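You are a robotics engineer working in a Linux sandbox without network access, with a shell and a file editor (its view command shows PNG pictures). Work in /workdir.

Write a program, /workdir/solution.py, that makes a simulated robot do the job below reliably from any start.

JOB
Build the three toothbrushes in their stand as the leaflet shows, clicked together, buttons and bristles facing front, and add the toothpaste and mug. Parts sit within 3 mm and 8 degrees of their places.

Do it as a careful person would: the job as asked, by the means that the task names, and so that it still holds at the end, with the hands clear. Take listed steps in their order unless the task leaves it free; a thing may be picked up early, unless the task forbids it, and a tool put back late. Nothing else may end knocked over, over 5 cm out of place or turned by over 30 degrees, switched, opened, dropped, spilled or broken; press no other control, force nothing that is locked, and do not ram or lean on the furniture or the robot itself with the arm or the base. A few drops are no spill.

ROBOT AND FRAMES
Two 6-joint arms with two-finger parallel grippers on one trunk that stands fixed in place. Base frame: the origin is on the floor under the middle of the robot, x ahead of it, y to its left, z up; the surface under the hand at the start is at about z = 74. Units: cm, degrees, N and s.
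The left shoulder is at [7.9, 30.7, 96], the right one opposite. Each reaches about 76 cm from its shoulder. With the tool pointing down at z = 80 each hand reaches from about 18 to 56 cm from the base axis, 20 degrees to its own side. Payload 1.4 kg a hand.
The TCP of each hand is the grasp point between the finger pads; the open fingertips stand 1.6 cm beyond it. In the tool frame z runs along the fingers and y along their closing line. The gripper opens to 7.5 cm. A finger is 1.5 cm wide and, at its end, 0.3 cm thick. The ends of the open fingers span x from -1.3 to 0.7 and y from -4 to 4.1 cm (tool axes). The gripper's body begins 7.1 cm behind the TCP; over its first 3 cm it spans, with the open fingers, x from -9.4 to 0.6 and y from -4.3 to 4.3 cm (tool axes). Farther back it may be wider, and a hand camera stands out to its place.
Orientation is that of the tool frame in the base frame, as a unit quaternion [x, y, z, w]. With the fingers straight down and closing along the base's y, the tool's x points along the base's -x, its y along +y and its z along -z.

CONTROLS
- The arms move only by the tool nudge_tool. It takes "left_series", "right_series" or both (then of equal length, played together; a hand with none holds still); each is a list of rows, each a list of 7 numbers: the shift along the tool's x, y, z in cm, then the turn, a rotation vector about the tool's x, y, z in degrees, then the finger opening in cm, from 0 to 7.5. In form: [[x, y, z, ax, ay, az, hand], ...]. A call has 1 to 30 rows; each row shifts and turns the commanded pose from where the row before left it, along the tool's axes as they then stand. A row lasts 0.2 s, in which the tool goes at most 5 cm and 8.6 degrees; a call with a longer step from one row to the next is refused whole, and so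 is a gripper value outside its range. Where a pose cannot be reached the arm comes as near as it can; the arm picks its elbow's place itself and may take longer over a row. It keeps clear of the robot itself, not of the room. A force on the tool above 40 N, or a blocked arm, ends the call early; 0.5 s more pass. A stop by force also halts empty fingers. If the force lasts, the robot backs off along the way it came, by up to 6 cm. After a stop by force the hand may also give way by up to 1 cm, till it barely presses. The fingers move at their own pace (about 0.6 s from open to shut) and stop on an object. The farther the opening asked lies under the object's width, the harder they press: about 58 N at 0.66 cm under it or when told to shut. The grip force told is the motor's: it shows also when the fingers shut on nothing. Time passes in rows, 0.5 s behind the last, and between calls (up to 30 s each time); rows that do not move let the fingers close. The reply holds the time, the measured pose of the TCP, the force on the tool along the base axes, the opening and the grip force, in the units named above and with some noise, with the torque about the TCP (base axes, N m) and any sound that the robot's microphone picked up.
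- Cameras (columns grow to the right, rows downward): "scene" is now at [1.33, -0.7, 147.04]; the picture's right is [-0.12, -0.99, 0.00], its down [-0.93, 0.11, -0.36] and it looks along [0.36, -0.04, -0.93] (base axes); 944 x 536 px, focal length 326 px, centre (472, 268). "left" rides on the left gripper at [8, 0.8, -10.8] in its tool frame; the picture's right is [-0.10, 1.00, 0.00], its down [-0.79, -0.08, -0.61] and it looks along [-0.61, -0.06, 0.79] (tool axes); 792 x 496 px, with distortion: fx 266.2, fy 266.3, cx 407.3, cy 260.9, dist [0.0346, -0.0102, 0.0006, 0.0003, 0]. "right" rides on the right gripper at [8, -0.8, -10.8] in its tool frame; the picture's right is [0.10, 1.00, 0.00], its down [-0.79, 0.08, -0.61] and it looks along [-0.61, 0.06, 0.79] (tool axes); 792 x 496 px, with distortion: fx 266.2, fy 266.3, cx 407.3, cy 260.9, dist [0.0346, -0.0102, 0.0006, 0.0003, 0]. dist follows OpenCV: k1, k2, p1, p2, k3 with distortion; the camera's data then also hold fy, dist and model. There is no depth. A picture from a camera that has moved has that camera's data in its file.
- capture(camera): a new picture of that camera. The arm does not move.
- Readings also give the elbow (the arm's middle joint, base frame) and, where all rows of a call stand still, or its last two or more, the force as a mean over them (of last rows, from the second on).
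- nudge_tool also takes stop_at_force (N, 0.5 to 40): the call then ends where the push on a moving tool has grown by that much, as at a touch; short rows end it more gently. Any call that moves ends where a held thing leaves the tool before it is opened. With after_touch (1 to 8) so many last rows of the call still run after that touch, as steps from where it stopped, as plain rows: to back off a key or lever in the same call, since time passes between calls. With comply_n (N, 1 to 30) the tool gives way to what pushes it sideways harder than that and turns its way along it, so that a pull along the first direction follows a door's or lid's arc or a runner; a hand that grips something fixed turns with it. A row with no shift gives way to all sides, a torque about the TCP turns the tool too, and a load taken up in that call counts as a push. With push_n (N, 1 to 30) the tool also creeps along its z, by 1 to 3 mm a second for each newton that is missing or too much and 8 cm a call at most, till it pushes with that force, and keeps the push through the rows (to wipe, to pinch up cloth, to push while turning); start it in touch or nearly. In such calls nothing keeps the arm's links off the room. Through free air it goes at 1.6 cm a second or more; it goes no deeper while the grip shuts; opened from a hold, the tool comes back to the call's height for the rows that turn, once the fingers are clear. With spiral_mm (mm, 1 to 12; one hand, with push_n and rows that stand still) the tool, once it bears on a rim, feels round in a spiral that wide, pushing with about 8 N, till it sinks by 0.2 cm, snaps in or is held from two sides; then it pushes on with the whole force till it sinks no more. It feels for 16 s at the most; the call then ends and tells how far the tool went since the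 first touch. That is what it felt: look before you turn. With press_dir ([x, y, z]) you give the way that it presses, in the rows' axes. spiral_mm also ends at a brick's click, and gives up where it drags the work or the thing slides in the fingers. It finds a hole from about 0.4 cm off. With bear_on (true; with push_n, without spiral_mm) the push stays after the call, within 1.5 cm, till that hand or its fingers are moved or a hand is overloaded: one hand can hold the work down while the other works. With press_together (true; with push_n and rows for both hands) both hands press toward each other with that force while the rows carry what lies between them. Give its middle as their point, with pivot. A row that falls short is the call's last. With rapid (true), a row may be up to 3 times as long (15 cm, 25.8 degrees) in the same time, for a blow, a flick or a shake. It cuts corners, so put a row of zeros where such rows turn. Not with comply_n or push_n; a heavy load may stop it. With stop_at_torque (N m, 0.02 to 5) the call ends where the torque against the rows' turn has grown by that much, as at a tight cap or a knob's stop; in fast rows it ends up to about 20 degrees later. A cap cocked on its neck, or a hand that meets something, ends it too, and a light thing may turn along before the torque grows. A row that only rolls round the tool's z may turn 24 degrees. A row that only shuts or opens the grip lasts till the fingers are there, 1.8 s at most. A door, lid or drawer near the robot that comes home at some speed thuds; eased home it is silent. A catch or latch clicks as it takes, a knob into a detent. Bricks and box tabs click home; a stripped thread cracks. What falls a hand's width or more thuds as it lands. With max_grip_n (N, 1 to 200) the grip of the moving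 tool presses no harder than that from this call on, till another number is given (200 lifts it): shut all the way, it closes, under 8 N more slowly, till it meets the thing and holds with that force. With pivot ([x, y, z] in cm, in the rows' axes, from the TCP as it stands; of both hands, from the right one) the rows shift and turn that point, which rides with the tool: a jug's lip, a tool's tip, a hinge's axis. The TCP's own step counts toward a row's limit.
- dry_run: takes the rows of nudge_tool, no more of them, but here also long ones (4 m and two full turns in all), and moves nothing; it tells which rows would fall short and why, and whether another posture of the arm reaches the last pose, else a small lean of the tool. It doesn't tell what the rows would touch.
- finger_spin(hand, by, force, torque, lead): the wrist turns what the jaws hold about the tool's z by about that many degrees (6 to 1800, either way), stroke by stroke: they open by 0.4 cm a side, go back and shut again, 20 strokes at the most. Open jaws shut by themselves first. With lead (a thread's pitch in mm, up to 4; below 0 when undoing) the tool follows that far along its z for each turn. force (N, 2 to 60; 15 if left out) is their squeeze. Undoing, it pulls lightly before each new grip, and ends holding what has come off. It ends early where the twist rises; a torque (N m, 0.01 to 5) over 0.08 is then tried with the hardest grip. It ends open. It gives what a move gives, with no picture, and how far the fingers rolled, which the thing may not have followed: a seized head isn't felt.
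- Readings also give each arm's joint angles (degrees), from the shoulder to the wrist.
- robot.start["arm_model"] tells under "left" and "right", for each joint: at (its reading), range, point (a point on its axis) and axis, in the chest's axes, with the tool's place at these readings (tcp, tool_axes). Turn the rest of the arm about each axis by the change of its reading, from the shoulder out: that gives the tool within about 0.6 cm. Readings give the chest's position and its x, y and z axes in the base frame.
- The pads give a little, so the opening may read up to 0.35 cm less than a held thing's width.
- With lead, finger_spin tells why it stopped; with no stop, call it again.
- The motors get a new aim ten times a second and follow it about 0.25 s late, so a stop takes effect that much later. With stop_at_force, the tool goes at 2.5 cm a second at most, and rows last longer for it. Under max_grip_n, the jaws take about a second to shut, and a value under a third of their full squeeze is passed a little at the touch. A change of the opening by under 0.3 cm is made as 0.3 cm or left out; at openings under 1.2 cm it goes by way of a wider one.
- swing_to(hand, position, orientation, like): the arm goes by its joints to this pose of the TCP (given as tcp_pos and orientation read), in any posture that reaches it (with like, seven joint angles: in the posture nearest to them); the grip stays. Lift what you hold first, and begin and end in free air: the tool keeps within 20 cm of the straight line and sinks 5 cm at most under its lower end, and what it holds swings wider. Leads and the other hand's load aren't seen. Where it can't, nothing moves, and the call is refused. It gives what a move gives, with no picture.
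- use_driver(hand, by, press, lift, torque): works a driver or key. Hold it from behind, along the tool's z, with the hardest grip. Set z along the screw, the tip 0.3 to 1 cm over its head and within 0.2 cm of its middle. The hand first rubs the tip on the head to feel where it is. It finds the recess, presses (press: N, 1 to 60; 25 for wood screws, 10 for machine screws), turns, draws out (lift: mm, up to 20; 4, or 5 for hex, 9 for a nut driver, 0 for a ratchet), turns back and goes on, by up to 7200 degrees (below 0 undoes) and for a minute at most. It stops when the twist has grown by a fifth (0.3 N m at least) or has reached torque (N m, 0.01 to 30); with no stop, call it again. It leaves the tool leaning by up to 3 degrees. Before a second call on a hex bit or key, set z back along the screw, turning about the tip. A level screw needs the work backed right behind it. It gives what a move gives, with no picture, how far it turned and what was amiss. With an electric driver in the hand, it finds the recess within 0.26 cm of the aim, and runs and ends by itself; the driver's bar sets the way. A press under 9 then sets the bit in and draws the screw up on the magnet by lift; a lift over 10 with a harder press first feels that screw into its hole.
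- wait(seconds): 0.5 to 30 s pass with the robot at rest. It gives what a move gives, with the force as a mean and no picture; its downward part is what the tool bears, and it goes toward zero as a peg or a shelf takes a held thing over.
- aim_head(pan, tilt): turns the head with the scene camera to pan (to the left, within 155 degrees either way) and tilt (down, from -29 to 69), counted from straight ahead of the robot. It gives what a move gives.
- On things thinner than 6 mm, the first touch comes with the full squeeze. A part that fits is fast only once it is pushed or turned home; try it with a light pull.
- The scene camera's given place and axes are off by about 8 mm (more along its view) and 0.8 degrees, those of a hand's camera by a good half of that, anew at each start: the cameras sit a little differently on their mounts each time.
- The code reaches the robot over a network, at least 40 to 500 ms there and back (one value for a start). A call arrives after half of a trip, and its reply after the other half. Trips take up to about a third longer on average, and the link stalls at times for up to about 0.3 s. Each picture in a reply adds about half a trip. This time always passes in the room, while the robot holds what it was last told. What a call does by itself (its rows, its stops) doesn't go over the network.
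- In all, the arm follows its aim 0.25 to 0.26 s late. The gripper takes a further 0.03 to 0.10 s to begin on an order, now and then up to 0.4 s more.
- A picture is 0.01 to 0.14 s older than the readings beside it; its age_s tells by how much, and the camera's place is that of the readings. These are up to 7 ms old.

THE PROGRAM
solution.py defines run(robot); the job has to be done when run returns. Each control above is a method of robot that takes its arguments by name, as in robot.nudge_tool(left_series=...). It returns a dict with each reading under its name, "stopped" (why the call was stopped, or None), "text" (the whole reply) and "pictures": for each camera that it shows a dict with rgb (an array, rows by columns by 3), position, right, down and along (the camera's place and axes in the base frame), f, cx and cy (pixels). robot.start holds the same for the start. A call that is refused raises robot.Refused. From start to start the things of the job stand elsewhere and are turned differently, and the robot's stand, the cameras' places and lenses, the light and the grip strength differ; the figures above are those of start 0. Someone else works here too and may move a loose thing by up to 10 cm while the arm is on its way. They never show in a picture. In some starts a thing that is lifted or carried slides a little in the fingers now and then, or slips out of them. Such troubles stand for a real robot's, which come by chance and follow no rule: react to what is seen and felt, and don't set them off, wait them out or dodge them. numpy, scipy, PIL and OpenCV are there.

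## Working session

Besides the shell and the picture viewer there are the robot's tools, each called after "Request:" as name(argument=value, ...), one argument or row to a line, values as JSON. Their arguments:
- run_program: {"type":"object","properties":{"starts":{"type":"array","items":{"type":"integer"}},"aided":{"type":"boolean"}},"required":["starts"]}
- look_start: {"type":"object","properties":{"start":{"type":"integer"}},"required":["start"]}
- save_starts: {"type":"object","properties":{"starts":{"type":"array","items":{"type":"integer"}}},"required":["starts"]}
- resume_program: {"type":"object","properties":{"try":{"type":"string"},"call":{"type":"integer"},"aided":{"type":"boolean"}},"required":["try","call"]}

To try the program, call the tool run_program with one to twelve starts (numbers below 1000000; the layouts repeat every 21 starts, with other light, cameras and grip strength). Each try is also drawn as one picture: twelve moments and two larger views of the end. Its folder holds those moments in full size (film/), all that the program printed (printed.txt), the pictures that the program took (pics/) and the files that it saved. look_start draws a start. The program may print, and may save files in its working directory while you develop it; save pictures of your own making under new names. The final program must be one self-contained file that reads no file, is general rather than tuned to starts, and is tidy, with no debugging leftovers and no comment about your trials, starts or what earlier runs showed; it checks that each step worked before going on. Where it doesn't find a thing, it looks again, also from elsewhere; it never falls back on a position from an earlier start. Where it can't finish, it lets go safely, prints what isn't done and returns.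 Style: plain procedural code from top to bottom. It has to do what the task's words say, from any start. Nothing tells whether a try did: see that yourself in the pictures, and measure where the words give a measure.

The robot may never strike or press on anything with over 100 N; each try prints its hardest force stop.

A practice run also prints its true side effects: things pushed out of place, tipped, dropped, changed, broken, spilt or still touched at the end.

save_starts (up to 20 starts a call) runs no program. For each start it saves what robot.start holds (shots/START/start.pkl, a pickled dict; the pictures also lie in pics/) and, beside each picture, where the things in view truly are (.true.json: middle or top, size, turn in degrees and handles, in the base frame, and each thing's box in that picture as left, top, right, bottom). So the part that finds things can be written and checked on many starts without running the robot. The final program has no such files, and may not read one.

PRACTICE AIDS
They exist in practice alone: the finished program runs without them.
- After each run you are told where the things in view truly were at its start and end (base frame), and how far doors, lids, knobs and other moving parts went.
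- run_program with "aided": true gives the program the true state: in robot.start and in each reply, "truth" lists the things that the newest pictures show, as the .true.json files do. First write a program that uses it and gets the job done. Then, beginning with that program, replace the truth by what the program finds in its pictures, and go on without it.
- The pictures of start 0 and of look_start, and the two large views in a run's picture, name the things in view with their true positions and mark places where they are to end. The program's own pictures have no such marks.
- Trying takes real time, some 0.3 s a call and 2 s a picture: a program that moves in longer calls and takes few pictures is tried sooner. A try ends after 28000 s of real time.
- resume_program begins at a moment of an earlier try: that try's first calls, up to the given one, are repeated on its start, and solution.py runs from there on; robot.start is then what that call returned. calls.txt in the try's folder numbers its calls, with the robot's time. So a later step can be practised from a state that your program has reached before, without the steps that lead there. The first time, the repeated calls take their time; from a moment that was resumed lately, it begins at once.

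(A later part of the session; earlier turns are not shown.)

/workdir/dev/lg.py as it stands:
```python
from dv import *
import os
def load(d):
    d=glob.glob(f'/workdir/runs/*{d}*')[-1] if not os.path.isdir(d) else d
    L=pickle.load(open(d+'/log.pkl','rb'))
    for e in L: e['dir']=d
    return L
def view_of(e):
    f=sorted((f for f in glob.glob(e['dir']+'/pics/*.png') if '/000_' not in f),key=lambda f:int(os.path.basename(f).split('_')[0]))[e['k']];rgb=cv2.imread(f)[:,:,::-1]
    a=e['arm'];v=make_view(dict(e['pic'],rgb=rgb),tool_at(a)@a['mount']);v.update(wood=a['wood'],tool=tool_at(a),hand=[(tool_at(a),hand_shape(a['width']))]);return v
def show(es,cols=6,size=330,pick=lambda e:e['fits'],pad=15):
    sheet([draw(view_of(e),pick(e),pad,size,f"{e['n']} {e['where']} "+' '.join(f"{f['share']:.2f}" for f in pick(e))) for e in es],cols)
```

```bash
cd /workdir/dev; wc -l src/*.py log.py hooks.py lg.py; cat src/00_head.py src/10_geometry.py
```

```text
   60 src/00_head.py
  125 src/10_geometry.py
   86 src/20_shapes.py
  215 src/30_vision.py
   99 src/40_arm.py
  195 src/50_scene.py
   63 src/60_plan.py
  105 src/61_legs.py
  116 src/70_sight.py
   78 src/75_survey.py
  224 src/80_work.py
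   38 src/90_run.py
   40 log.py
   43 hooks.py
   12 lg.py
 1499 total
"""Builds three toothbrushes in their stand and adds the toothpaste and the mug.

Units are cm, degrees and N. Poses are 4 x 4 matrices; a thing's own frame has its origin in
the middle of its foot, z up along its axis and its front toward -y.
"""
import cv2
import numpy as np
from numpy.linalg import inv, norm
from scipy.optimize import least_squares
from scipy.spatial import ConvexHull
from scipy.spatial.transform import Rotation

TABLE, TRUNK_RADIUS = 74.0, 11.0

# The arms.
SIDE = {"left": 1, "right": -1}
ARM_BASE = {"left": np.array([6.0, 30, 96]), "right": np.array([6.0, -30, 96])}
UPPER_ARM, FOREARM, WRIST_LINK = 26.4, np.array([24.5, 0, 6]), 7.4
WRIST_CENTRE = np.array([-4.4, 0, -16.63])
FINGERS_DOWN = np.diag([-1.0, 1, -1, 1])
JOINT_RANGE = np.array([[-110, -60, 22, -88, -88, -118], [110, 118, 165, 88, 88, 118]])
STIFFNESS = np.radians([75, 75, 75, 10, 10, 10])
FRICTION = np.array([0.15, 0.35, -0.3, 0.2, 0.2, 0.2])
MODEL_SPREAD = np.repeat([3.5, 3.5, 1.0, 1.0, 0.5, 0.5], 3)
PARKED = {"left": np.array([60.0, 0, 95, 80, 0, 0]), "right": np.array([-60.0, 0, 95, 80, 0, 0])}

# Colours: direction from grey in the plane of log(red / green) and log(blue / green), how far
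# the direction may stray, and the least distance from grey.
HUES = {"teal": (183, 17, 0.35), "blue": (155, 15, 0.22), "purple": (59, 28, 0.3),
        "green": (228, 24, 0.3), "yellow": (277, 10, 0.55), "orange": (300, 12, 0.78)}
WOOD_TINT = np.array([0.29, -0.31])

# The stand and what goes into it.
BRUSH_HOLES = {"teal": (-13.5, 0.4), "purple": (-7.2, 0.4), "orange": (-0.9, 0.4)}
TUBE_HOLE, MUG_HOLE = (5.4, 0.4), (12.5, 0.0)
STAND_TOP, HOLE_FLOOR, BOARD_TOP = 2.8, 0.8, 0.77
PEG_ROWS = {"motor": 3.5, "head": -3.5}
TURN_PERIOD = {"motor": 360, "head": 360, "tube": 180}

# Each thing as a rounded box: half its length and width without the rounding, its height, the rounding.
SIZES = {"stand": (17, 4.25, 2.8, 0), "board": (9.35, 5.92, 0.8, 0), "block": (7.5, 2, 1.8, 0),
         "sleeve": (0, 0, 4.8, 1.2), "battery": (0, 0, 4.9, 0.7), "motor": (0, 0, 10.4, 1.25),
         "head": (0, 0.3, 7.5, 0.7), "mug": (0, 0, 8.5, 2.8), "tube": (0.7, 0, 12.6, 1.6),
         "leaflet": (21.5, 0.2, 30, 0)}
LEAFLET_LEAN = 24

# For each part: the height of the grip over its foot, its width there and the grip's force; then
# the height of its foot over the table where it meets its seat, where it is surely inside, where
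# the hand lets go and where it is home.
HANDLING = ("grip", "width", "force", "rim", "inside", "release", "home")
PARTS = {"sleeve": (3.7, 2.4, 200, 2.8, 2.3, 1.2, 0.8),
         "battery": (4.1, 1.4, 200, 5.56, 5.05, 3.6, 1.2),
         "motor": (5.4, 2.45, 200, 6.06, 5.3, 4.8, 4.8),
         "head": (3.15, 1.2, 200, 15.2, 14.95, 13.25, 13.25),
         "mug": (7.0, 5.6, 15, 2.8, 2.3, 0.7, 0.8),
         "tube": (11.0, 1.3, 8, 2.8, 2.3, 0.7, 0.8)}
GOES_ON = {"battery": "sleeve", "motor": "sleeve", "head": "motor"}
STEPS = (["sleeve"], ["battery"], ["motor"], ["head"], ["mug", "tube"])
PITCHES = np.array([0, 10, 20, 30, 37, 44, 50, 54, 58, 62])
RELAY_COST = 5
# ---------------------------------------------------------------- poses

def spin(axis, degrees):
    """Turns about the x, y or z axis (0, 1, 2) as 4 x 4 matrices."""
    angle = np.radians(degrees)
    i, j = (axis + 1) % 3, (axis + 2) % 3
    pose = np.zeros(np.shape(angle) + (4, 4)) + np.eye(4)
    pose[..., i, i] = pose[..., j, j] = np.cos(angle)
    pose[..., j, i] = np.sin(angle)
    pose[..., i, j] = -np.sin(angle)
    return pose


def shift(offset):
    offset = np.asarray(offset, float)
    pose = np.zeros(offset.shape[:-1] + (4, 4)) + np.eye(4)
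    pose[..., :3, 3] = offset
    return pose


def motion(step):
    """The pose of a shift (cm) followed by a rotation vector (degrees)."""
    pose = shift(step[:3])
    pose[:3, :3] = cv2.Rodrigues(np.radians(np.asarray(step[3:], float)))[0]
    return pose


def step_between(start, end):
    """The shift and rotation vector, in the axes of start, that lead to end."""
    pose = inv(start) @ end
    return np.concatenate([pose[..., :3, 3], Rotation.from_matrix(pose[..., :3, :3]).as_rotvec(degrees=True)], -1)


def carry(pose, points):
    return np.asarray(points) @ np.swapaxes(pose[..., :3, :3], -1, -2) + pose[..., None, :3, 3]


def upright(place, yaw=0.0):
    return shift(place) @ spin(2, yaw)


def lifted(pose, height):
    return shift([0, 0, height]) @ pose


def yaw_of(pose):
    return np.degrees(np.arctan2(pose[1, 0], pose[0, 0]))


def tilt_of(pose):
    return np.degrees(np.arccos(np.clip(pose[2, 2], -1, 1)))


def wrap(degrees, period=360):
    return (degrees + period / 2) % period - period / 2


def unit(vectors):
    return vectors / (norm(vectors, axis=-1, keepdims=True) + 1e-12)


def slopes(function, at, size=1e-3):
    """A function's value and its Jacobian."""
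    value = function(at)
    return value, np.stack([function(at + size * e) - value for e in np.eye(len(at))], -1) / size


# ---------------------------------------------------------------- the arms' geometry

def links(hand, joints):
    """Poses of the elbow, the wrist's first joint, the wrist's centre and the tool."""
    q = np.moveaxis(np.asarray(joints, float), -1, 0)
    elbow = shift(ARM_BASE[hand]) @ spin(2, q[0]) @ shift([2, 0, 0]) @ spin(1, q[1]) @ shift([0, 0, UPPER_ARM])
    knuckle = elbow @ spin(1, q[2] - 90) @ shift(FOREARM)
    wrist = knuckle @ spin(1, q[3] - 90) @ shift([0, 0, -WRIST_LINK]) @ spin(0, q[4]) @ spin(2, q[5])
    return elbow, knuckle, wrist, wrist @ FINGERS_DOWN @ shift(-WRIST_CENTRE)


def solve_joints(hand, tool):
    """The joint angles of tool poses; the elbow is straight where the arm is too short."""
    wrist = carry(tool, [WRIST_CENTRE])[..., 0, :] - ARM_BASE[hand]
    heading = np.degrees(np.arctan2(wrist[..., 1], wrist[..., 0]))
    local = spin(2, -heading) @ tool @ FINGERS_DOWN
    lean = np.arctan2(-local[..., 0, 2], local[..., 2, 2])
    sway = -np.degrees(np.arcsin(np.clip(local[..., 1, 2], -1, 1)))
    rolled = spin(0, -sway) @ spin(1, np.degrees(lean)) @ local
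    out = np.hypot(wrist[..., 0], wrist[..., 1]) - 2 - WRIST_LINK * np.sin(lean)
    up = wrist[..., 2] + WRIST_LINK * np.cos(lean)
    fore = norm(FOREARM)
    cosine = (out ** 2 + up ** 2 - UPPER_ARM ** 2 - fore ** 2) / (2 * UPPER_ARM * fore)
    bend = np.arccos(np.clip(cosine, -1, 1))
    shoulder = np.degrees(np.arctan2(out, up) - np.arctan2(fore * np.sin(bend), UPPER_ARM + fore * np.cos(bend)))
    elbow = np.degrees(bend + np.arctan2(FOREARM[2], FOREARM[0]))
    return np.stack([heading, shoulder, elbow, 180 - np.degrees(lean) - shoulder - elbow, sway,
                     np.degrees(np.arctan2(rolled[..., 1, 0], rolled[..., 0, 0]))], -1)


def joint_room(joints):
    """Degrees left to the nearest joint limit."""
    return np.minimum(joints - JOINT_RANGE[0], JOINT_RANGE[1] - joints).min(-1)


def hand_pose(place, yaw, pitch):
    """The tool at a place, heading along yaw, its fingers raised by pitch from straight down."""
    return shift(place) @ spin(2, yaw) @ spin(1, -np.asarray(pitch)) @ FINGERS_DOWN


def jacobian(hand, joints):
    """Shift (cm) and turn (degrees) of the tool along the base axes for a degree of each joint."""
    tool = links(hand, joints)[3]
    moved = links(hand, joints + 1e-3 * np.eye(6))[3]
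    turns = Rotation.from_matrix(moved[:, :3, :3] @ tool[:3, :3].T).as_rotvec(degrees=True)
    return np.c_[moved[:, :3, 3] - tool[:3, 3], turns].T / 1e-3


def read_joints(hand, reply):
    """Joint angles from a reply, sharpened by the finer reading of the tool's pose."""
    told, side = reply[hand + "_joint angles"], SIDE[hand]
    joints = np.array([-side * told[0], told[1], told[3], told[4], side * (told[5] - 90), side * told[6]])
    tool = links(hand, joints)[3]
    turn = Rotation.from_quat(reply[hand + "_orientation"]) * Rotation.from_matrix(tool[:3, :3].T)
    miss = np.r_[reply[hand + "_tcp_pos"] - tool[:3, 3], turn.as_rotvec(degrees=True)]
    weights = np.repeat([6.0, 0.9], 3)
    rows = jacobian(hand, joints) * weights[:, None]
    return joints + np.linalg.solve(rows.T @ rows + np.eye(6), rows.T @ (miss * weights))
```

```bash
cd /workdir/dev; cat src/20_shapes.py src/30_vision.py
```

```text
# ---------------------------------------------------------------- shapes, as sets of convex solids

def solid(points, colour, traced=True):
    """The convex hull of points. The outline of a traced solid is looked for in pictures."""
    points = np.asarray(points, float)
    hull = ConvexHull(points)
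    faces = hull.equations
    edges, sides = [], []
    for face, (corners, others) in enumerate(zip(hull.simplices, hull.neighbors)):
        for k, other in enumerate(others):
            if other > face and faces[face, :3] @ faces[other, :3] < 1 - 1e-9:
                edges.append(points[np.delete(corners, k)])
                sides.append(faces[[face, other]])
    middle = (points.min(0) + points.max(0)) / 2
    return dict(colour=colour, traced=traced, points=points[hull.vertices], planes=np.unique(faces.round(7), axis=0),
                edges=np.array(edges), sides=np.array(sides), middle=middle, size=norm(points - middle, axis=1).max())


def lathe(profile, centre=(0, 0)):
    """Rings of points around a vertical axis, one for each (height, radius)."""
    angles = np.linspace(0, 2 * np.pi, 40, endpoint=False)
    return np.concatenate([np.c_[centre[0] + radius * np.cos(angles), centre[1] + radius * np.sin(angles),
                                 np.full(40, height)] for height, radius in profile])


def box(xs, ys, zs):
    return np.array([(x, y, z) for x in xs for y in ys for z in zs])


def hole(centre, radius, height):
    return solid(lathe([(height - 0.01, radius), (height + 0.01, radius)], centre), "shade")


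def stand_shape():
    xs, ys = (-17, 17), (-4.25, 4.25)
    shape = [solid(box(xs, ys, (0, STAND_TOP - 0.02)), None, False),
             solid(box(xs, ys, (STAND_TOP - 0.02, STAND_TOP)), "white"),
             hole(TUBE_HOLE, 1.66, STAND_TOP), hole(MUG_HOLE, 2.86, STAND_TOP)]
    for colour, (x, y) in BRUSH_HOLES.items():
        shape.append(hole((x, y), 1.26, STAND_TOP))
        shape.append(solid(box((x - 1.4, x + 1.4), (-4.27, -2.19), (STAND_TOP - 0.01, STAND_TOP + 0.02)), colour))
        shape.append(solid(box((x - 1.4, x + 1.4), (-4.27, -4.2), (0.5, STAND_TOP)), colour, False))
    return shape


def part_shape(kind, colour):
    if kind == "sleeve":
        return [solid(lathe([(0, 1.03), (0.17, 1.195), (4, 1.195)]), colour),
                solid(lathe([(4, 0.97), (4.76, 0.97)]), "white"), hole((0, 0), 0.745, 4.76)]
    if kind == "battery":
        return [solid(lathe([(0, 0.645), (0.05, 0.695), (3.85, 0.695)]), colour),
                solid(lathe([(3.85, 0.695), (4.86, 0.695)]), "white")]
    if kind == "motor":
        return [solid(lathe([(0, 1.24), (2.55, 1.256), (5.55, 1.21), (8.42, 0.873)]), colour),
                solid(lathe([(8.42, 0.232), (10.33, 0.232), (10.41, 0.15)]), "steel"),
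                solid(box((-0.39, 0.39), (-1.32, -1.1), (3.32, 4.98)), "white")]
    if kind == "head":
        disc = carry(shift([0, 0, 6.78]) @ spin(0, 90), lathe([(-0.32, 0.635), (1.085, 0.635)]))
        return [solid(lathe([(0, 0.686), (2.05, 0.608), (3.65, 0.442)]), colour),
                solid(lathe([(3.65, 0.442), (6.25, 0.293)]), colour), solid(disc, "white")]
    if kind == "tube":
        sections = ((2.58, 1.52, 1.52), (6.15, 1.81, 1.35), (8.65, 2.09, 0.85), (11.15, 2.37, 0.34), (12.65, 2.4, 0.06))
        rings = [lathe([(height, 1)]) * [x, y, 1] for height, x, y in sections]
        return [*(solid(np.r_[low, high], colour) for low, high in zip(rings, rings[1:])),
                solid(lathe([(0, 1.43), (0.17, 1.6), (2.5, 1.6), (2.58, 1.53)]), "white")]
    if kind == "mug":
        return [solid(lathe([(0, 2.55), (0.25, 2.8), (8.49, 2.8)]), colour)]
    x, y, height, _ = SIZES[kind]
    return [solid(box((-x, x), (-y, y), (0, height)), colour)]


def hand_shape(opening):
    """The fingers and the gripper's body in the tool frame."""
    shape = [solid(box((-9.4, 0.6), (-4.8, 4.8), (-12, -7.1)), "black", False)]
    joint = [(0.53, 0, -0.6), (0.53, 0.56, -0.6), (-2.5, 0, -0.6), (-2.5, 0.36, -0.6)]
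    tip = np.r_[box((0.35, -0.79), (0, 0.31), (1.6,)), joint]
    root = np.r_[joint, [(0.7, 2.4, -4), (0.7, 2.7, -7.1), (0.7, 0.2, -7.1), (-9.4, 0.2, -7.1), (-9.4, 1.5, -7.1)]]
    for side in (1, -1):
        shape.append(solid((tip + [0, opening / 2, 0]) * [1, side, 1], "black"))
        shape.append(solid((root + [0, opening / 2, 0]) * [1, side, 1], "black", False))
    return shape


def shadow_shape(opening):
    """The gap between the fingers, where a held part is too dark to make out."""
    return [solid(np.concatenate([piece["points"] for piece in hand_shape(opening)[1:]]), None, False)]
# ---------------------------------------------------------------- pictures

def camera_pose(picture):
    pose = shift(picture["position"])
    left, _, right = np.linalg.svd(np.array([picture["right"], picture["down"], picture["along"]]).T)
    pose[:3, :3] = left @ right
    return pose


def make_view(picture, pose):
    return dict(rgb=picture["rgb"].astype(np.float32), pose=pose,
                focal=np.array([picture["f"], picture.get("fy", picture["f"])]),
                centre=np.array([picture["cx"], picture["cy"]]) - 0.5, lens=picture.get("dist", np.zeros(5)))


def project(view, points):
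    local = (points - view["pose"][:3, 3]) @ view["pose"][:3, :3]
    flat = local[..., :2] / np.maximum(local[..., 2:], 1e-3)
    square = np.minimum((flat ** 2).sum(-1, keepdims=True), 3.6)
    k1, k2, p1, p2, _ = view["lens"]
    skew = 2 * flat[..., :1] * flat[..., 1:] * [p1, p2] + (square + 2 * flat ** 2) * [p2, p1]
    return view["centre"] + view["focal"] * (flat * (1 + k1 * square + k2 * square ** 2) + skew)


def point_at(view, pixel, height):
    """Where the ray through a pixel meets a level plane."""
    flat = np.zeros(2)
    for _ in range(8):
        flat += (pixel - project(view, carry(view["pose"], [[*flat, 1]]))[0]) / view["focal"]
    ray = view["pose"][:3, :3] @ [*flat, 1]
    return view["pose"][:3, 3] + ray * (height - view["pose"][2, 3]) / min(ray[2], -1e-6)


def in_picture(view, pixels, border=5):
    return ((pixels > border) & (pixels < np.array(view["rgb"].shape[1::-1]) - border)).all(-1)


def sample(image, pixels):
    return cv2.remap(image, pixels.astype(np.float32), None, cv2.INTER_LINEAR, borderMode=cv2.BORDER_REPLICATE)


def table_grid(xs, ys, pitch, height=TABLE):
    x, y = np.meshgrid(np.arange(*xs, pitch), np.arange(*ys, pitch))
    return np.stack([x, y, np.full(x.shape, height)], -1)


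def wood_colour(view):
    """The colour of the table, which tells how this camera and this light tint things."""
    pixels = project(view, table_grid((28, 62), (-35, 45), 1.0))
    colours = sample(view["rgb"], pixels)[in_picture(view, pixels)] + 4
    red, blue = np.log(colours[:, [0, 2]] / colours[:, [1]]).T
    return np.median(colours[(red > 0.2) & (red < 0.55) & (blue < -0.2) & (blue > -0.7)], axis=0)


def ramp(value, low, high):
    return np.clip((value - low) / (high - low), 0, 1)


def likeness(rgb, colour, wood):
    """From 0 to 1, how well picture values fit a named colour."""
    level = np.log((rgb + 4) / wood)
    red = level[..., 0] - level[..., 1] + WOOD_TINT[0]
    blue = level[..., 2] - level[..., 1] + WOOD_TINT[1]
    strength, light = np.hypot(red, blue), level[..., 1]
    if colour in HUES:
        hue, stray, least = HUES[colour]
        off = abs(wrap(np.degrees(np.arctan2(blue, red)) - hue))
        least = least * (1 - 0.55 * ramp(rgb.max(-1), 215, 255))
        return ramp(off, stray * 1.3, stray * 0.7) * ramp(strength, least * 0.8, least * 1.25) * ramp(light, -1.6, -1.1)
    plain = ramp(strength, 0.36, 0.2)
    if colour == "white":
        return plain * ramp(light, -0.3, 0.7)
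    if colour == "grey":
        return ramp(np.hypot(red + 0.06, blue - 0.06), 0.22, 0.1) * ramp(light, -0.8, -0.4) * ramp(light, 0.9, 0.6)
    if colour == "steel":
        return plain * ramp(light, 0.8, 0.3)
    if colour == "black":
        return ramp(strength, 0.4, 0.22) * ramp(light, 0.5, -0.1)
    if colour == "wood":
        return ramp(np.hypot(red - WOOD_TINT[0], (blue - WOOD_TINT[1]) / 2), 0.17, 0.11)
    return ramp(light, 1.15, -0.35) * 1.5


# ---------------------------------------------------------------- fitting shapes to pictures

def hidden(eye, points, blockers):
    """Which points lie behind or in one of the blockers, a list of (pose, shape)."""
    covered = np.zeros(len(points), bool)
    for pose, shape in blockers:
        start = carry(inv(pose), [eye])[0]
        rays = carry(inv(pose), points) - start
        lengths = norm(rays, axis=1)
        rays = rays / lengths[:, None]
        for piece in shape:
            near = np.flatnonzero(~covered & (norm(np.cross(rays, piece["middle"] - start), axis=1) < piece["size"]))
            if len(near):
                rate = rays[near] @ piece["planes"][:, :3].T + 1e-12
                depth = -(piece["planes"] @ [*start, 1]) / rate
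                enter, leave = np.where(rate < 0, depth, 0).max(1), np.where(rate > 0, depth, np.inf).min(1)
                covered[near] = (enter < leave - 1e-4) & (enter < lengths[near] - 0.06)
    return covered


def outline(view, shape, pose, blockers=(), spacing=2.5):
    """Points on the visible outlines of a shape, in its own frame, with their outward directions."""
    eye = carry(inv(pose), [view["pose"][:3, 3]])[0]
    points, outward, colours, pieces = [], [], [], []
    for number, piece in enumerate(shape):
        facing = piece["sides"] @ [*eye, 1] > 0
        edges = piece["edges"][facing[:, 0] != facing[:, 1]]
        if not piece["traced"] or not len(edges):
            continue
        ends = unit(edges - eye)
        marks = np.r_[0, np.cumsum(norm(ends[:, 1] - ends[:, 0], axis=1))]
        count = int(np.clip(marks[-1] * view["focal"][0] / spacing, 8, 140))
        number_of, share = np.divmod(np.interp((np.arange(count) + 0.5) * marks[-1] / count, marks,
                                               np.arange(len(marks))), 1)
        start, end = edges[number_of.astype(int)].transpose(1, 0, 2)
        across = unit(np.cross(start - eye, end - eye))
        points.append(start + share[:, None] * (end - start))
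        outward.append(across * np.sign(across @ (eye - piece["middle"]))[:, None])
        colours += [piece["colour"]] * count
        pieces += [number] * count
    points, outward = np.concatenate(points), np.concatenate(outward)
    placed = carry(pose, points)
    pixels = project(view, placed)
    normals = unit(project(view, carry(pose, points + 0.01 * outward)) - pixels)
    seen = in_picture(view, pixels) & ~hidden(view["pose"][:3, 3], placed, [(pose, shape)])
    margin = 2 * outward * norm(points - eye, axis=1, keepdims=True) / view["focal"][0]
    for side in (1, -1):
        seen[seen] = ~hidden(view["pose"][:3, 3], carry(pose, (points + side * margin)[seen]), blockers)
    colours, beyond = np.array(colours), eye + 3 * (points + margin - eye)
    for colour in set(colours):
        chosen = seen & (colours == colour)
        alike = [piece for piece in shape if piece["colour"] == colour]
        seen[chosen] = ~hidden(eye, beyond[chosen], [(np.eye(4), alike)])
    return dict(points=points[seen], pixels=pixels[seen], normals=normals[seen],
                colours=colours[seen], pieces=np.array(pieces)[seen])


def sweep(view, line, reach, stride=1, gap=1.5):
    """The shift in pixels that best lays an outline on the picture, and how well it then fits."""
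    steps = np.arange(-reach, reach + 1, stride)
    corner = np.floor(line["pixels"].min(0) - reach - gap - 2).astype(int)
    width, height = np.ceil(line["pixels"].max(0) + reach + gap + 3).astype(int) - corner
    patch = sample(view["rgb"], np.stack(np.meshgrid(np.arange(width), np.arange(height)), -1) + corner)
    total = np.zeros((len(steps), len(steps)))
    for colour in set(line["colours"]):
        chart, chosen = likeness(patch, colour, view["wood"]), line["colours"] == colour
        for side in (1, -1):
            spots = np.round(line["pixels"][chosen] - side * gap * line["normals"][chosen] - corner).astype(int)
            for x, y in spots:
                total += side * chart[y - reach:y + reach + 1:stride, x - reach:x + reach + 1:stride]
    row, column = np.unravel_index(total.argmax(), total.shape)
    return steps[[column, row]], total.max() / len(line["pixels"])


def find_edges(view, line, reach):
    """For each outline point, how far out along its normal its colour ends, and how clearly."""
    steps = np.arange(-reach - 3, reach + 3.01, 0.5)
    grid = line["pixels"][:, None] + steps[:, None] * line["normals"][:, None]
    along = line["normals"][:, None, ::-1] * [0.7, -0.7]
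    rgb = sum(sample(view["rgb"], grid + k * along) for k in (-1, 0, 1)) / 3
    member = np.zeros(rgb.shape[:2])
    for colour in set(line["colours"]):
        chosen = line["colours"] == colour
        member[chosen] = likeness(rgb[chosen], colour, view["wood"])
    level = np.log(rgb + 12)
    sharp = ramp(norm(level[:, 4:-8] - level[:, 8:-4], axis=-1), 0.05, 0.3)
    fall = sharp * (0.3 + 0.7 * (member[:, 3:-9] - member[:, 9:-3]))
    best = (fall * np.exp(-0.5 * (steps[6:-6] / (reach + 1)) ** 2)).argmax(1)
    rows = np.arange(len(best))[:, None]
    window = ((rgb[rows, best[:, None] + np.arange(13)] + 4) / 255) ** 2.2
    contrast = window[:, :3].mean(1) - window[:, -3:].mean(1)
    slope = np.einsum("nsc,nc->ns", window[:, :-2] - window[:, 2:], contrast)
    slope = np.maximum(slope - 0.25 * slope.max(1, keepdims=True), 0) + 1e-12
    offsets = steps[6 + best] + slope @ np.arange(-2.5, 2.6, 0.5) / slope.sum(1)
    return offsets, fall[rows[:, 0], best]


def fit(view, shape, pose, spread, search=0.0, blockers=(), frame=None):
    """Moves a shape until its outline lies on the picture's edges.

    spread gives how far it may shift and turn along the axes of frame (its own, if None);
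    search is how far off (cm) it may be at first. Returns the pose, the share of the outline
    that was found, the number of points found and how firmly they fix the pose.
    """
    frame = pose if frame is None else frame
    rider, step = inv(frame) @ pose, np.zeros(6)
    result = dict(pose=pose, share=0.0, count=0)
    scale = view["focal"][0] / norm(carry(pose, [shape[0]["middle"]])[0] - view["pose"][:3, 3])
    wide = int(np.clip(search * scale, 0, 70))
    reaches = [reach for reach in (14, 9, 6, 4) if reach < 0.2 * wide * shape[0]["size"] ** 0.4] + [3, 2, 1.5]
    for reach in ([0] if wide > 2 else []) + reaches:
        line = outline(view, shape, frame @ motion(step) @ rider, blockers)
        if len(line["points"]) < 8:
            return result
        if reach:
            offsets, clear = find_edges(view, line, reach)
        else:
            offsets = line["normals"] @ sweep(view, line, wide, 1 + wide // 25, 1.5 + wide / 25)[0]
            clear = np.ones(len(offsets))
        edges = line["pixels"] + offsets[:, None] * line["normals"]
        trust = ramp(clear, 0.1, 0.35) * min(1, 25 / len(offsets)) / 0.3 ** 2
        for _ in range(4):
            misses, rows = slopes(lambda s: ((project(view, carry(frame @ motion(s) @ rider, line["points"]))
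                                              - edges) * line["normals"]).sum(1), step)
            weights = trust / (1 + (misses / (reach / 3 if reach else 99)) ** 2)
            firm = rows.T @ (rows * weights[:, None])
            prior = 1 / np.square(spread)
            step = step - np.linalg.solve(firm + np.diag(prior), rows.T @ (weights * misses) + prior * step)
    found = (abs(misses) < 0.9) & (clear > 0.15)
    shares = {piece: found[line["pieces"] == piece].mean() for piece in set(line["pieces"])}
    return dict(pose=frame @ motion(step) @ rider, share=found.mean(), count=found.sum(), firm=firm,
                shares=shares, line=line, misses=misses, found=found, strain=norm(step / spread))
```

```bash
cd /workdir/dev; cat src/40_arm.py src/50_scene.py
```

```text
# ---------------------------------------------------------------- driving an arm

def new_arm(robot, hand):
    """An arm's state. Its model holds the errors of its six joints, its base and its tool."""
    joints = read_joints(hand, robot.start)
    mount = inv(links(hand, joints)[3]) @ camera_pose(robot.start["pictures"][hand])
    return dict(robot=robot, hand=hand, joints=joints, aim=joints, lag=np.zeros(6), opening=7.5, width=7.5,
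                load=None, told_mount=mount, mount=mount, wood=None, sights=[], model=np.zeros(18),
                doubt=np.diag(MODEL_SPREAD ** 2))


def base_error(arm, model):
    return shift(ARM_BASE[arm["hand"]]) @ motion(model[6:12]) @ shift(-ARM_BASE[arm["hand"]])


def tool_at(arm, joints=None, model=None):
    """Where the tool truly is at these joint readings."""
    joints, model = arm["joints"] if joints is None else joints, arm["model"] if model is None else model
    return base_error(arm, model) @ links(arm["hand"], joints + model[:6])[3] @ motion(model[12:])


def joints_for(arm, tool):
    """The joint readings at which the tool truly has this pose."""
    model = arm["model"]
    return solve_joints(arm["hand"], inv(base_error(arm, model)) @ tool @ inv(motion(model[12:]))) - model[:6]


def play(arm, aims, opening=None, **options):
    """Commands a row for each set of joint angles and takes in the readings that follow."""
    hand = arm["hand"]
    arm["opening"] = arm["opening"] if opening is None else float(opening)
    poses = links(hand, [arm["aim"], *aims])[3]
    rows = [[*step_between(start, end).tolist(), arm["opening"]] for start, end in zip(poses, poses[1:])]
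    text = ""
    for first in range(0, len(rows), 30):
        reply = arm["robot"].nudge_tool(**{hand + "_series": rows[first:first + 30]}, **options)
        text += reply["text"]
        if reply["stopped"]:
            break
    joints = read_joints(hand, reply)
    arm.update(joints=joints, aim=joints if reply["stopped"] else aims[-1], width=reply[hand + "_grip_width"])
    return dict(reply, text=text)


def fill_in(hand, corners, stride):
    """Joint angles along straight lines through the corners, starting and stopping gently."""
    fine = np.concatenate([np.linspace(start, end, 20, endpoint=False) for start, end in zip(corners, corners[1:])]
                          + [[corners[-1]]])
    poses = links(hand, fine)[3]
    turns = Rotation.from_matrix(np.swapaxes(poses[:-1, :3, :3], 1, 2) @ poses[1:, :3, :3]).magnitude()
    lengths = np.maximum(norm(np.diff(poses[:, :3, 3], axis=0), axis=1), np.degrees(turns) / 1.7)
    marks = np.r_[0, np.cumsum(lengths + 1e-9)]
    count = int(marks[-1] / stride) + 4
    paces = np.minimum(np.minimum(np.arange(count) + 0.7, np.arange(count)[::-1] + 0.5), 2.5)
    stops = marks[-1] * np.cumsum(paces) / paces.sum()
    return np.stack([np.interp(stops, marks, column) for column in fine.T], -1)


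def glide(arm, corners, stride=4.0, opening=None, settle=False):
    """Moves through joint readings. Settling shakes the joints' friction out at the end."""
    lag = arm["aim"] - arm["joints"]
    aims = fill_in(arm["hand"], np.array([arm["joints"], *corners]) + lag, stride)
    if settle:
        fading = np.linspace(3, 0, 9) * (-1) ** np.arange(9)
        aims = np.r_[aims, aims[-1] + fading[:, None] * FRICTION]
    reply = play(arm, aims, opening)
    arm["lag"] = arm["aim"] - arm["joints"]
    return reply


def set_fingers(arm, opening, force=200):
    return play(arm, [arm["aim"]] * 3, opening, max_grip_n=force)


def slide(arm, tools, stride=2.0, settle=True):
    """Moves the tool along straight lines through some poses."""
    poses = [start @ motion(share * step_between(start, end))
             for start, end in zip([tool_at(arm), *tools], tools) for share in (0.25, 0.5, 0.75, 1)]
    return glide(arm, joints_for(arm, np.array(poses)), stride, None, settle)


def sink(arm, tool, stir=0.0):
    """Lowers the tool to a pose near by, trembling so that neither joints nor parts stick.

    With stir (cm) it then feels round in a spiral that wide.
    """
    drop = tool_at(arm)[2, 3] - tool[2, 3]
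    heights = np.r_[drop, np.linspace(drop, 0, 6 + 2 * int(abs(drop) / 0.35)), np.zeros(4 + (20 if stir else 0))]
    angles = np.arange(len(heights))[::-1] * 0.85
    radii = stir * np.interp(angles, [2, 5, 20], [0, 1, 0])
    offsets = np.c_[radii * np.cos(angles), radii * np.sin(angles), heights]
    tremor = 1.5 * np.minimum(np.arange(len(heights))[::-1] / 4, 1) * (-1) ** np.arange(len(heights))
    aims = joints_for(arm, shift(offsets) @ tool) + arm["lag"] + tremor[:, None] * FRICTION
    return play(arm, aims)


def give(arm, force):
    """The joint angles by which the command has to lead for the tool to press down with a force."""
    return -force * jacobian(arm["hand"], arm["joints"] + arm["model"][:6])[2] * np.degrees(0.01) / STIFFNESS
# ---------------------------------------------------------------- finding things

def new_thing(kind, colour, pose=None):
    shape = stand_shape() if kind == "stand" else part_shape(kind, colour)
    return dict(zip(HANDLING, PARTS.get(kind, ())), kind=kind, colour=colour, shape=shape, pose=pose,
                placed=False, pegged=kind in PEG_ROWS, tries=0)


def others(world, *left_out):
    """The things whose place is known, but for some."""
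    return [thing for thing in world["things"]
            if thing["pose"] is not None and not any(thing is other for other in left_out)]


def as_blockers(things):
    return [(thing["pose"], thing["shape"]) for thing in things if thing["kind"] != "board"]


def gap_to(thing, points):
    """How far points are from a thing; below 0 inside it."""
    x, y, height, radius = SIZES[thing["kind"]]
    local = (points - thing["pose"][:3, 3]) @ thing["pose"][:3, :3]
    beside = np.hypot(np.maximum(abs(local[..., 0]) - x, 0), np.maximum(abs(local[..., 1]) - y, 0)) - radius
    beyond = abs(local[..., 2] - height / 2) - height / 2
    return np.hypot(np.maximum(beside, 0), np.maximum(beyond, 0)) + np.minimum(np.maximum(beside, beyond), 0)


def match_patches(view, patches, height, yaws, known):
    """The pose on the table at which a pattern of (colour, x range, y range, weight) fits best."""
    grid = table_grid((10, 105), (-80, 80), 0.5, height)
    rgb = sample(view["rgb"], project(view, grid))
    for thing in known:
        rgb[gap_to(thing, grid) < 1.5] = view["wood"]
    charts = {colour: likeness(rgb, colour, view["wood"]).astype(np.float32) for colour, *_ in patches}
    best = (-1, None)
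    for yaw in yaws:
        x, y, _ = np.moveaxis(carry(spin(2, -yaw), table_grid((-28, 28.1), (-28, 28.1), 0.5)), -1, 0)
        kernels = dict.fromkeys(charts, 0)
        for colour, xs, ys, weight in patches:
            inside = (x > xs[0]) & (x < xs[1]) & (y > ys[0]) & (y < ys[1])
            kernels[colour] = kernels[colour] + weight * inside / inside.sum()
        score = sum(cv2.filter2D(charts[colour], -1, kernels[colour], borderType=cv2.BORDER_CONSTANT)
                    for colour in charts)
        if score.max() > best[0]:
            best = (score.max(), upright([*grid.reshape(-1, 3)[score.argmax(), :2], TABLE], yaw))
    return best


def find_slab(view, thing, known=()):
    """Finds the stand, the peg board or the cell block by its colour and the wood around it."""
    x, y, height, _ = SIZES[thing["kind"]]
    patches = [(thing["colour"], (-x, x), (-y, y), 0.6), ("wood", (-x, x), (y + 1, y + 3), 0.1),
               ("wood", (-x, x), (-y - 3, -y - 1), 0.1), ("wood", (x + 1, x + 3), (-y, y), 0.1),
               ("wood", (-x - 3, -x - 1), (-y, y), 0.1)]
    score, pose = match_patches(view, patches, TABLE + height, range(0, 180, 4), known)
    fits = [fit(view, thing["shape"], pose @ spin(2, turn), [1.5, 1.5, 0.02, 0.02, 0.02, 3], 1.5) for turn in (0, 180)]
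    best = max(fits, key=lambda result: result["share"])
    return best["pose"] if score > 0.55 else None


def find_leaflet(view, known):
    patches = [("white", (-20, 20), (0, 9), 0.5), ("wood", (-20, 20), (-2.5, 0), 0.3),
               ("wood", (-25, -22), (-1, 3), 0.1), ("wood", (22, 25), (-1, 3), 0.1)]
    score, pose = match_patches(view, patches, TABLE, range(-130, -49, 2), known)
    return pose @ spin(0, -LEAFLET_LEAN) if score > 0.6 else None


def find_table(view):
    """The corners (x, y) of the table's top."""
    grid = table_grid((10, 115), (-100, 100), 0.5)
    pixels = project(view, grid)
    wood = (likeness(sample(view["rgb"], pixels), "wood", view["wood"]) > 0.5) & in_picture(view, pixels)
    wood = cv2.morphologyEx(wood.astype(np.uint8), cv2.MORPH_OPEN, np.ones((7, 7)))
    labels = cv2.connectedComponents(wood)[1]
    middle = labels[(abs(grid[..., 1]) < 45) & (labels > 0)]
    return np.percentile(grid[labels == np.bincount(middle).argmax()][:, :2], [0.5, 99.5], axis=0)


def on_table(world, places, margin):
    """Whether places lie that far inside the table's edge and not behind the leaflet."""
    places = np.asarray(places)
    inside = ((places[..., :2] > world["table"][0] + margin) & (places[..., :2] < world["table"][1] - margin)).all(-1)
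    if world["leaflet"]["pose"] is not None:
        foot = world["leaflet"]["pose"] @ spin(0, LEAFLET_LEAN)
        local = (places - foot[:3, 3]) @ foot[:3, :3]
        inside &= (abs(local[..., 0]) > 21 + margin + 0.25 * local[..., 1]) | (local[..., 1] < -margin)
    return inside


def colour_along(view, pose, heights, colour):
    """How well a colour is seen along a pose's axis."""
    pixels = project(view, carry(pose, np.outer(np.linspace(*heights, 8), [0, 0, 1])))
    return likeness(sample(view["rgb"], pixels[None]), colour, view["wood"]).mean()


def find_pegged(world, view):
    """Finds which motor unit and which brush head stands on which peg of the board."""
    board = world["board"]["pose"]
    parts = [thing for thing in world["things"] if thing["pegged"]]
    options = []
    for turn in (0, 180):
        poses, total = [], 0
        for thing in parts:
            pegs = [board @ spin(2, turn) @ shift([x, PEG_ROWS[thing["kind"]], BOARD_TOP]) for x in (-6.5, 0, 6.5)]
            heights = (5, 8) if thing["kind"] == "motor" else (0.5, 3)
            scores = [colour_along(view, peg, heights, thing["colour"]) for peg in pegs]
            poses.append(pegs[np.argmax(scores)] if max(scores) > 0.15 else None)
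            total += max(scores)
        options.append((total, poses))
    for thing, pose in zip(parts, max(options, key=lambda option: option[0])[1]):
        thing["pose"] = pose


def lying(thing, place, heading):
    """The pose of a thing that lies on its side, its middle over a place and its top toward heading."""
    _, _, length, radius = SIZES[thing["kind"]]
    return upright([*place[:2], place[2] + radius], heading) @ spin(1, 90) @ shift([0, 0, -length / 2])


def patches_of(world, view, thing):
    """The middles of the patches of a thing's colour that no known thing accounts for."""
    mask = (likeness(view["rgb"], thing["colour"], view["wood"]) > 0.4).astype(np.uint8)
    for other in others(world, thing):
        for piece in other["shape"]:
            corners = carry(other["pose"], piece["points"])
            if piece["colour"] == thing["colour"] and (carry(inv(view["pose"]), corners)[:, 2] > 1).all():
                hull = cv2.convexHull(project(view, corners).round().astype(np.int32))
                cv2.fillConvexPoly(mask, hull, 0)
                cv2.polylines(mask, [hull], True, 0, 5)
    _, _, stats, middles = cv2.connectedComponentsWithStats(mask)
    order = [number for number in np.argsort(-stats[:, 4]) if number and stats[number, 4] >= 8]
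    return [middles[number] for number in order if on_table(world, point_at(view, middles[number], TABLE + 5), -2)][:6]


def find_loose(world, view, thing, blockers=()):
    """Looks for a part all over a picture, upright or on its side. Returns its pose or None."""
    blockers = [*blockers, *as_blockers(others(world, thing))]
    _, _, length, radius = SIZES[thing["kind"]]
    middle = np.mean([piece["middle"][2] for piece in thing["shape"] if piece["colour"] == thing["colour"]])
    guesses = []
    for pixel in patches_of(world, view, thing):
        place = point_at(view, pixel, TABLE + middle) - [0, 0, middle]
        poses = [upright(place, yaw) for yaw in range(0, 360, 30 if thing["kind"] in TURN_PERIOD else 360)]
        place = point_at(view, pixel, TABLE + radius) - [0, 0, radius]
        poses += [lying(thing, place, heading) @ shift([0, 0, length / 2 - middle]) for heading in range(0, 360, 20)]
        for pose in poses:
            line = outline(view, thing["shape"], pose, blockers, 1.5)
            if len(line["points"]) >= 8 and on_table(world, pose[:3, 3], -1.5):
                reach = int(1.5 * view["focal"][0] / norm(place - view["pose"][:3, 3])) + 1
                score = sweep(view, line, reach, 1 + reach // 8, 1 + reach / 12)[1]
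                guesses.append((score * min(1, len(line["points"]) / 25) ** 0.5 + 0.08 * (tilt_of(pose) < 1), pose))
    if not guesses:
        return None
    score, pose = max(guesses, key=lambda guess: guess[0])
    if score < 0.3:
        return None
    level = shift(carry(pose, [[0, 0, middle]])[0])
    return fit(view, thing["shape"], pose, [1.5, 1.5, 0.02, 0.02, 0.02, 10], 1.5, blockers, level)["pose"]


def scene_view(world):
    picture = world["robot"].capture(camera="scene")["pictures"]["scene"]
    view = make_view(picture, world["scene_error"] @ camera_pose(picture))
    view["wood"] = wood_colour(view)
    return view


def first_survey(world, view):
    """Finds the table and everything on it."""
    stand = world["stand"]
    stand["pose"] = find_slab(view, stand)
    if stand["pose"] is None:
        return
    seen = fit(view, stand["shape"], stand["pose"], [1, 1, 1, 0.5, 0.5, 1], 0.5)["pose"]
    stand["pose"] = upright([*seen[:2, 3], TABLE], yaw_of(seen))
    world["scene_error"] = stand["pose"] @ inv(seen)
    view["pose"] = world["scene_error"] @ view["pose"]
    world["table"] = find_table(view)
    world["leaflet"]["pose"] = find_leaflet(view, [stand])
    for name in ("board", "block"):
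        world[name]["pose"] = find_slab(view, world[name], [stand])
    if world["board"]["pose"] is not None:
        find_pegged(world, view)
    for thing in world["parts"][::-1]:
        if thing["pose"] is None:
            thing["pose"] = find_loose(world, view, thing)


def new_world(robot):
    parts = [new_thing(kind, "green" if kind == "battery" else colour) | dict(hole=colour)
             for kind in ("sleeve", "battery", "motor", "head") for colour in BRUSH_HOLES]
    parts += [new_thing("mug", "yellow"), new_thing("tube", "blue")]
    fixed = dict(stand=new_thing("stand", "white"), board=new_thing("board", "grey"),
                 block=new_thing("block", "grey"), leaflet=new_thing("leaflet", "white"))
    return dict(fixed, robot=robot, parts=parts, things=[*fixed.values(), *parts], scene_error=np.eye(4))
```

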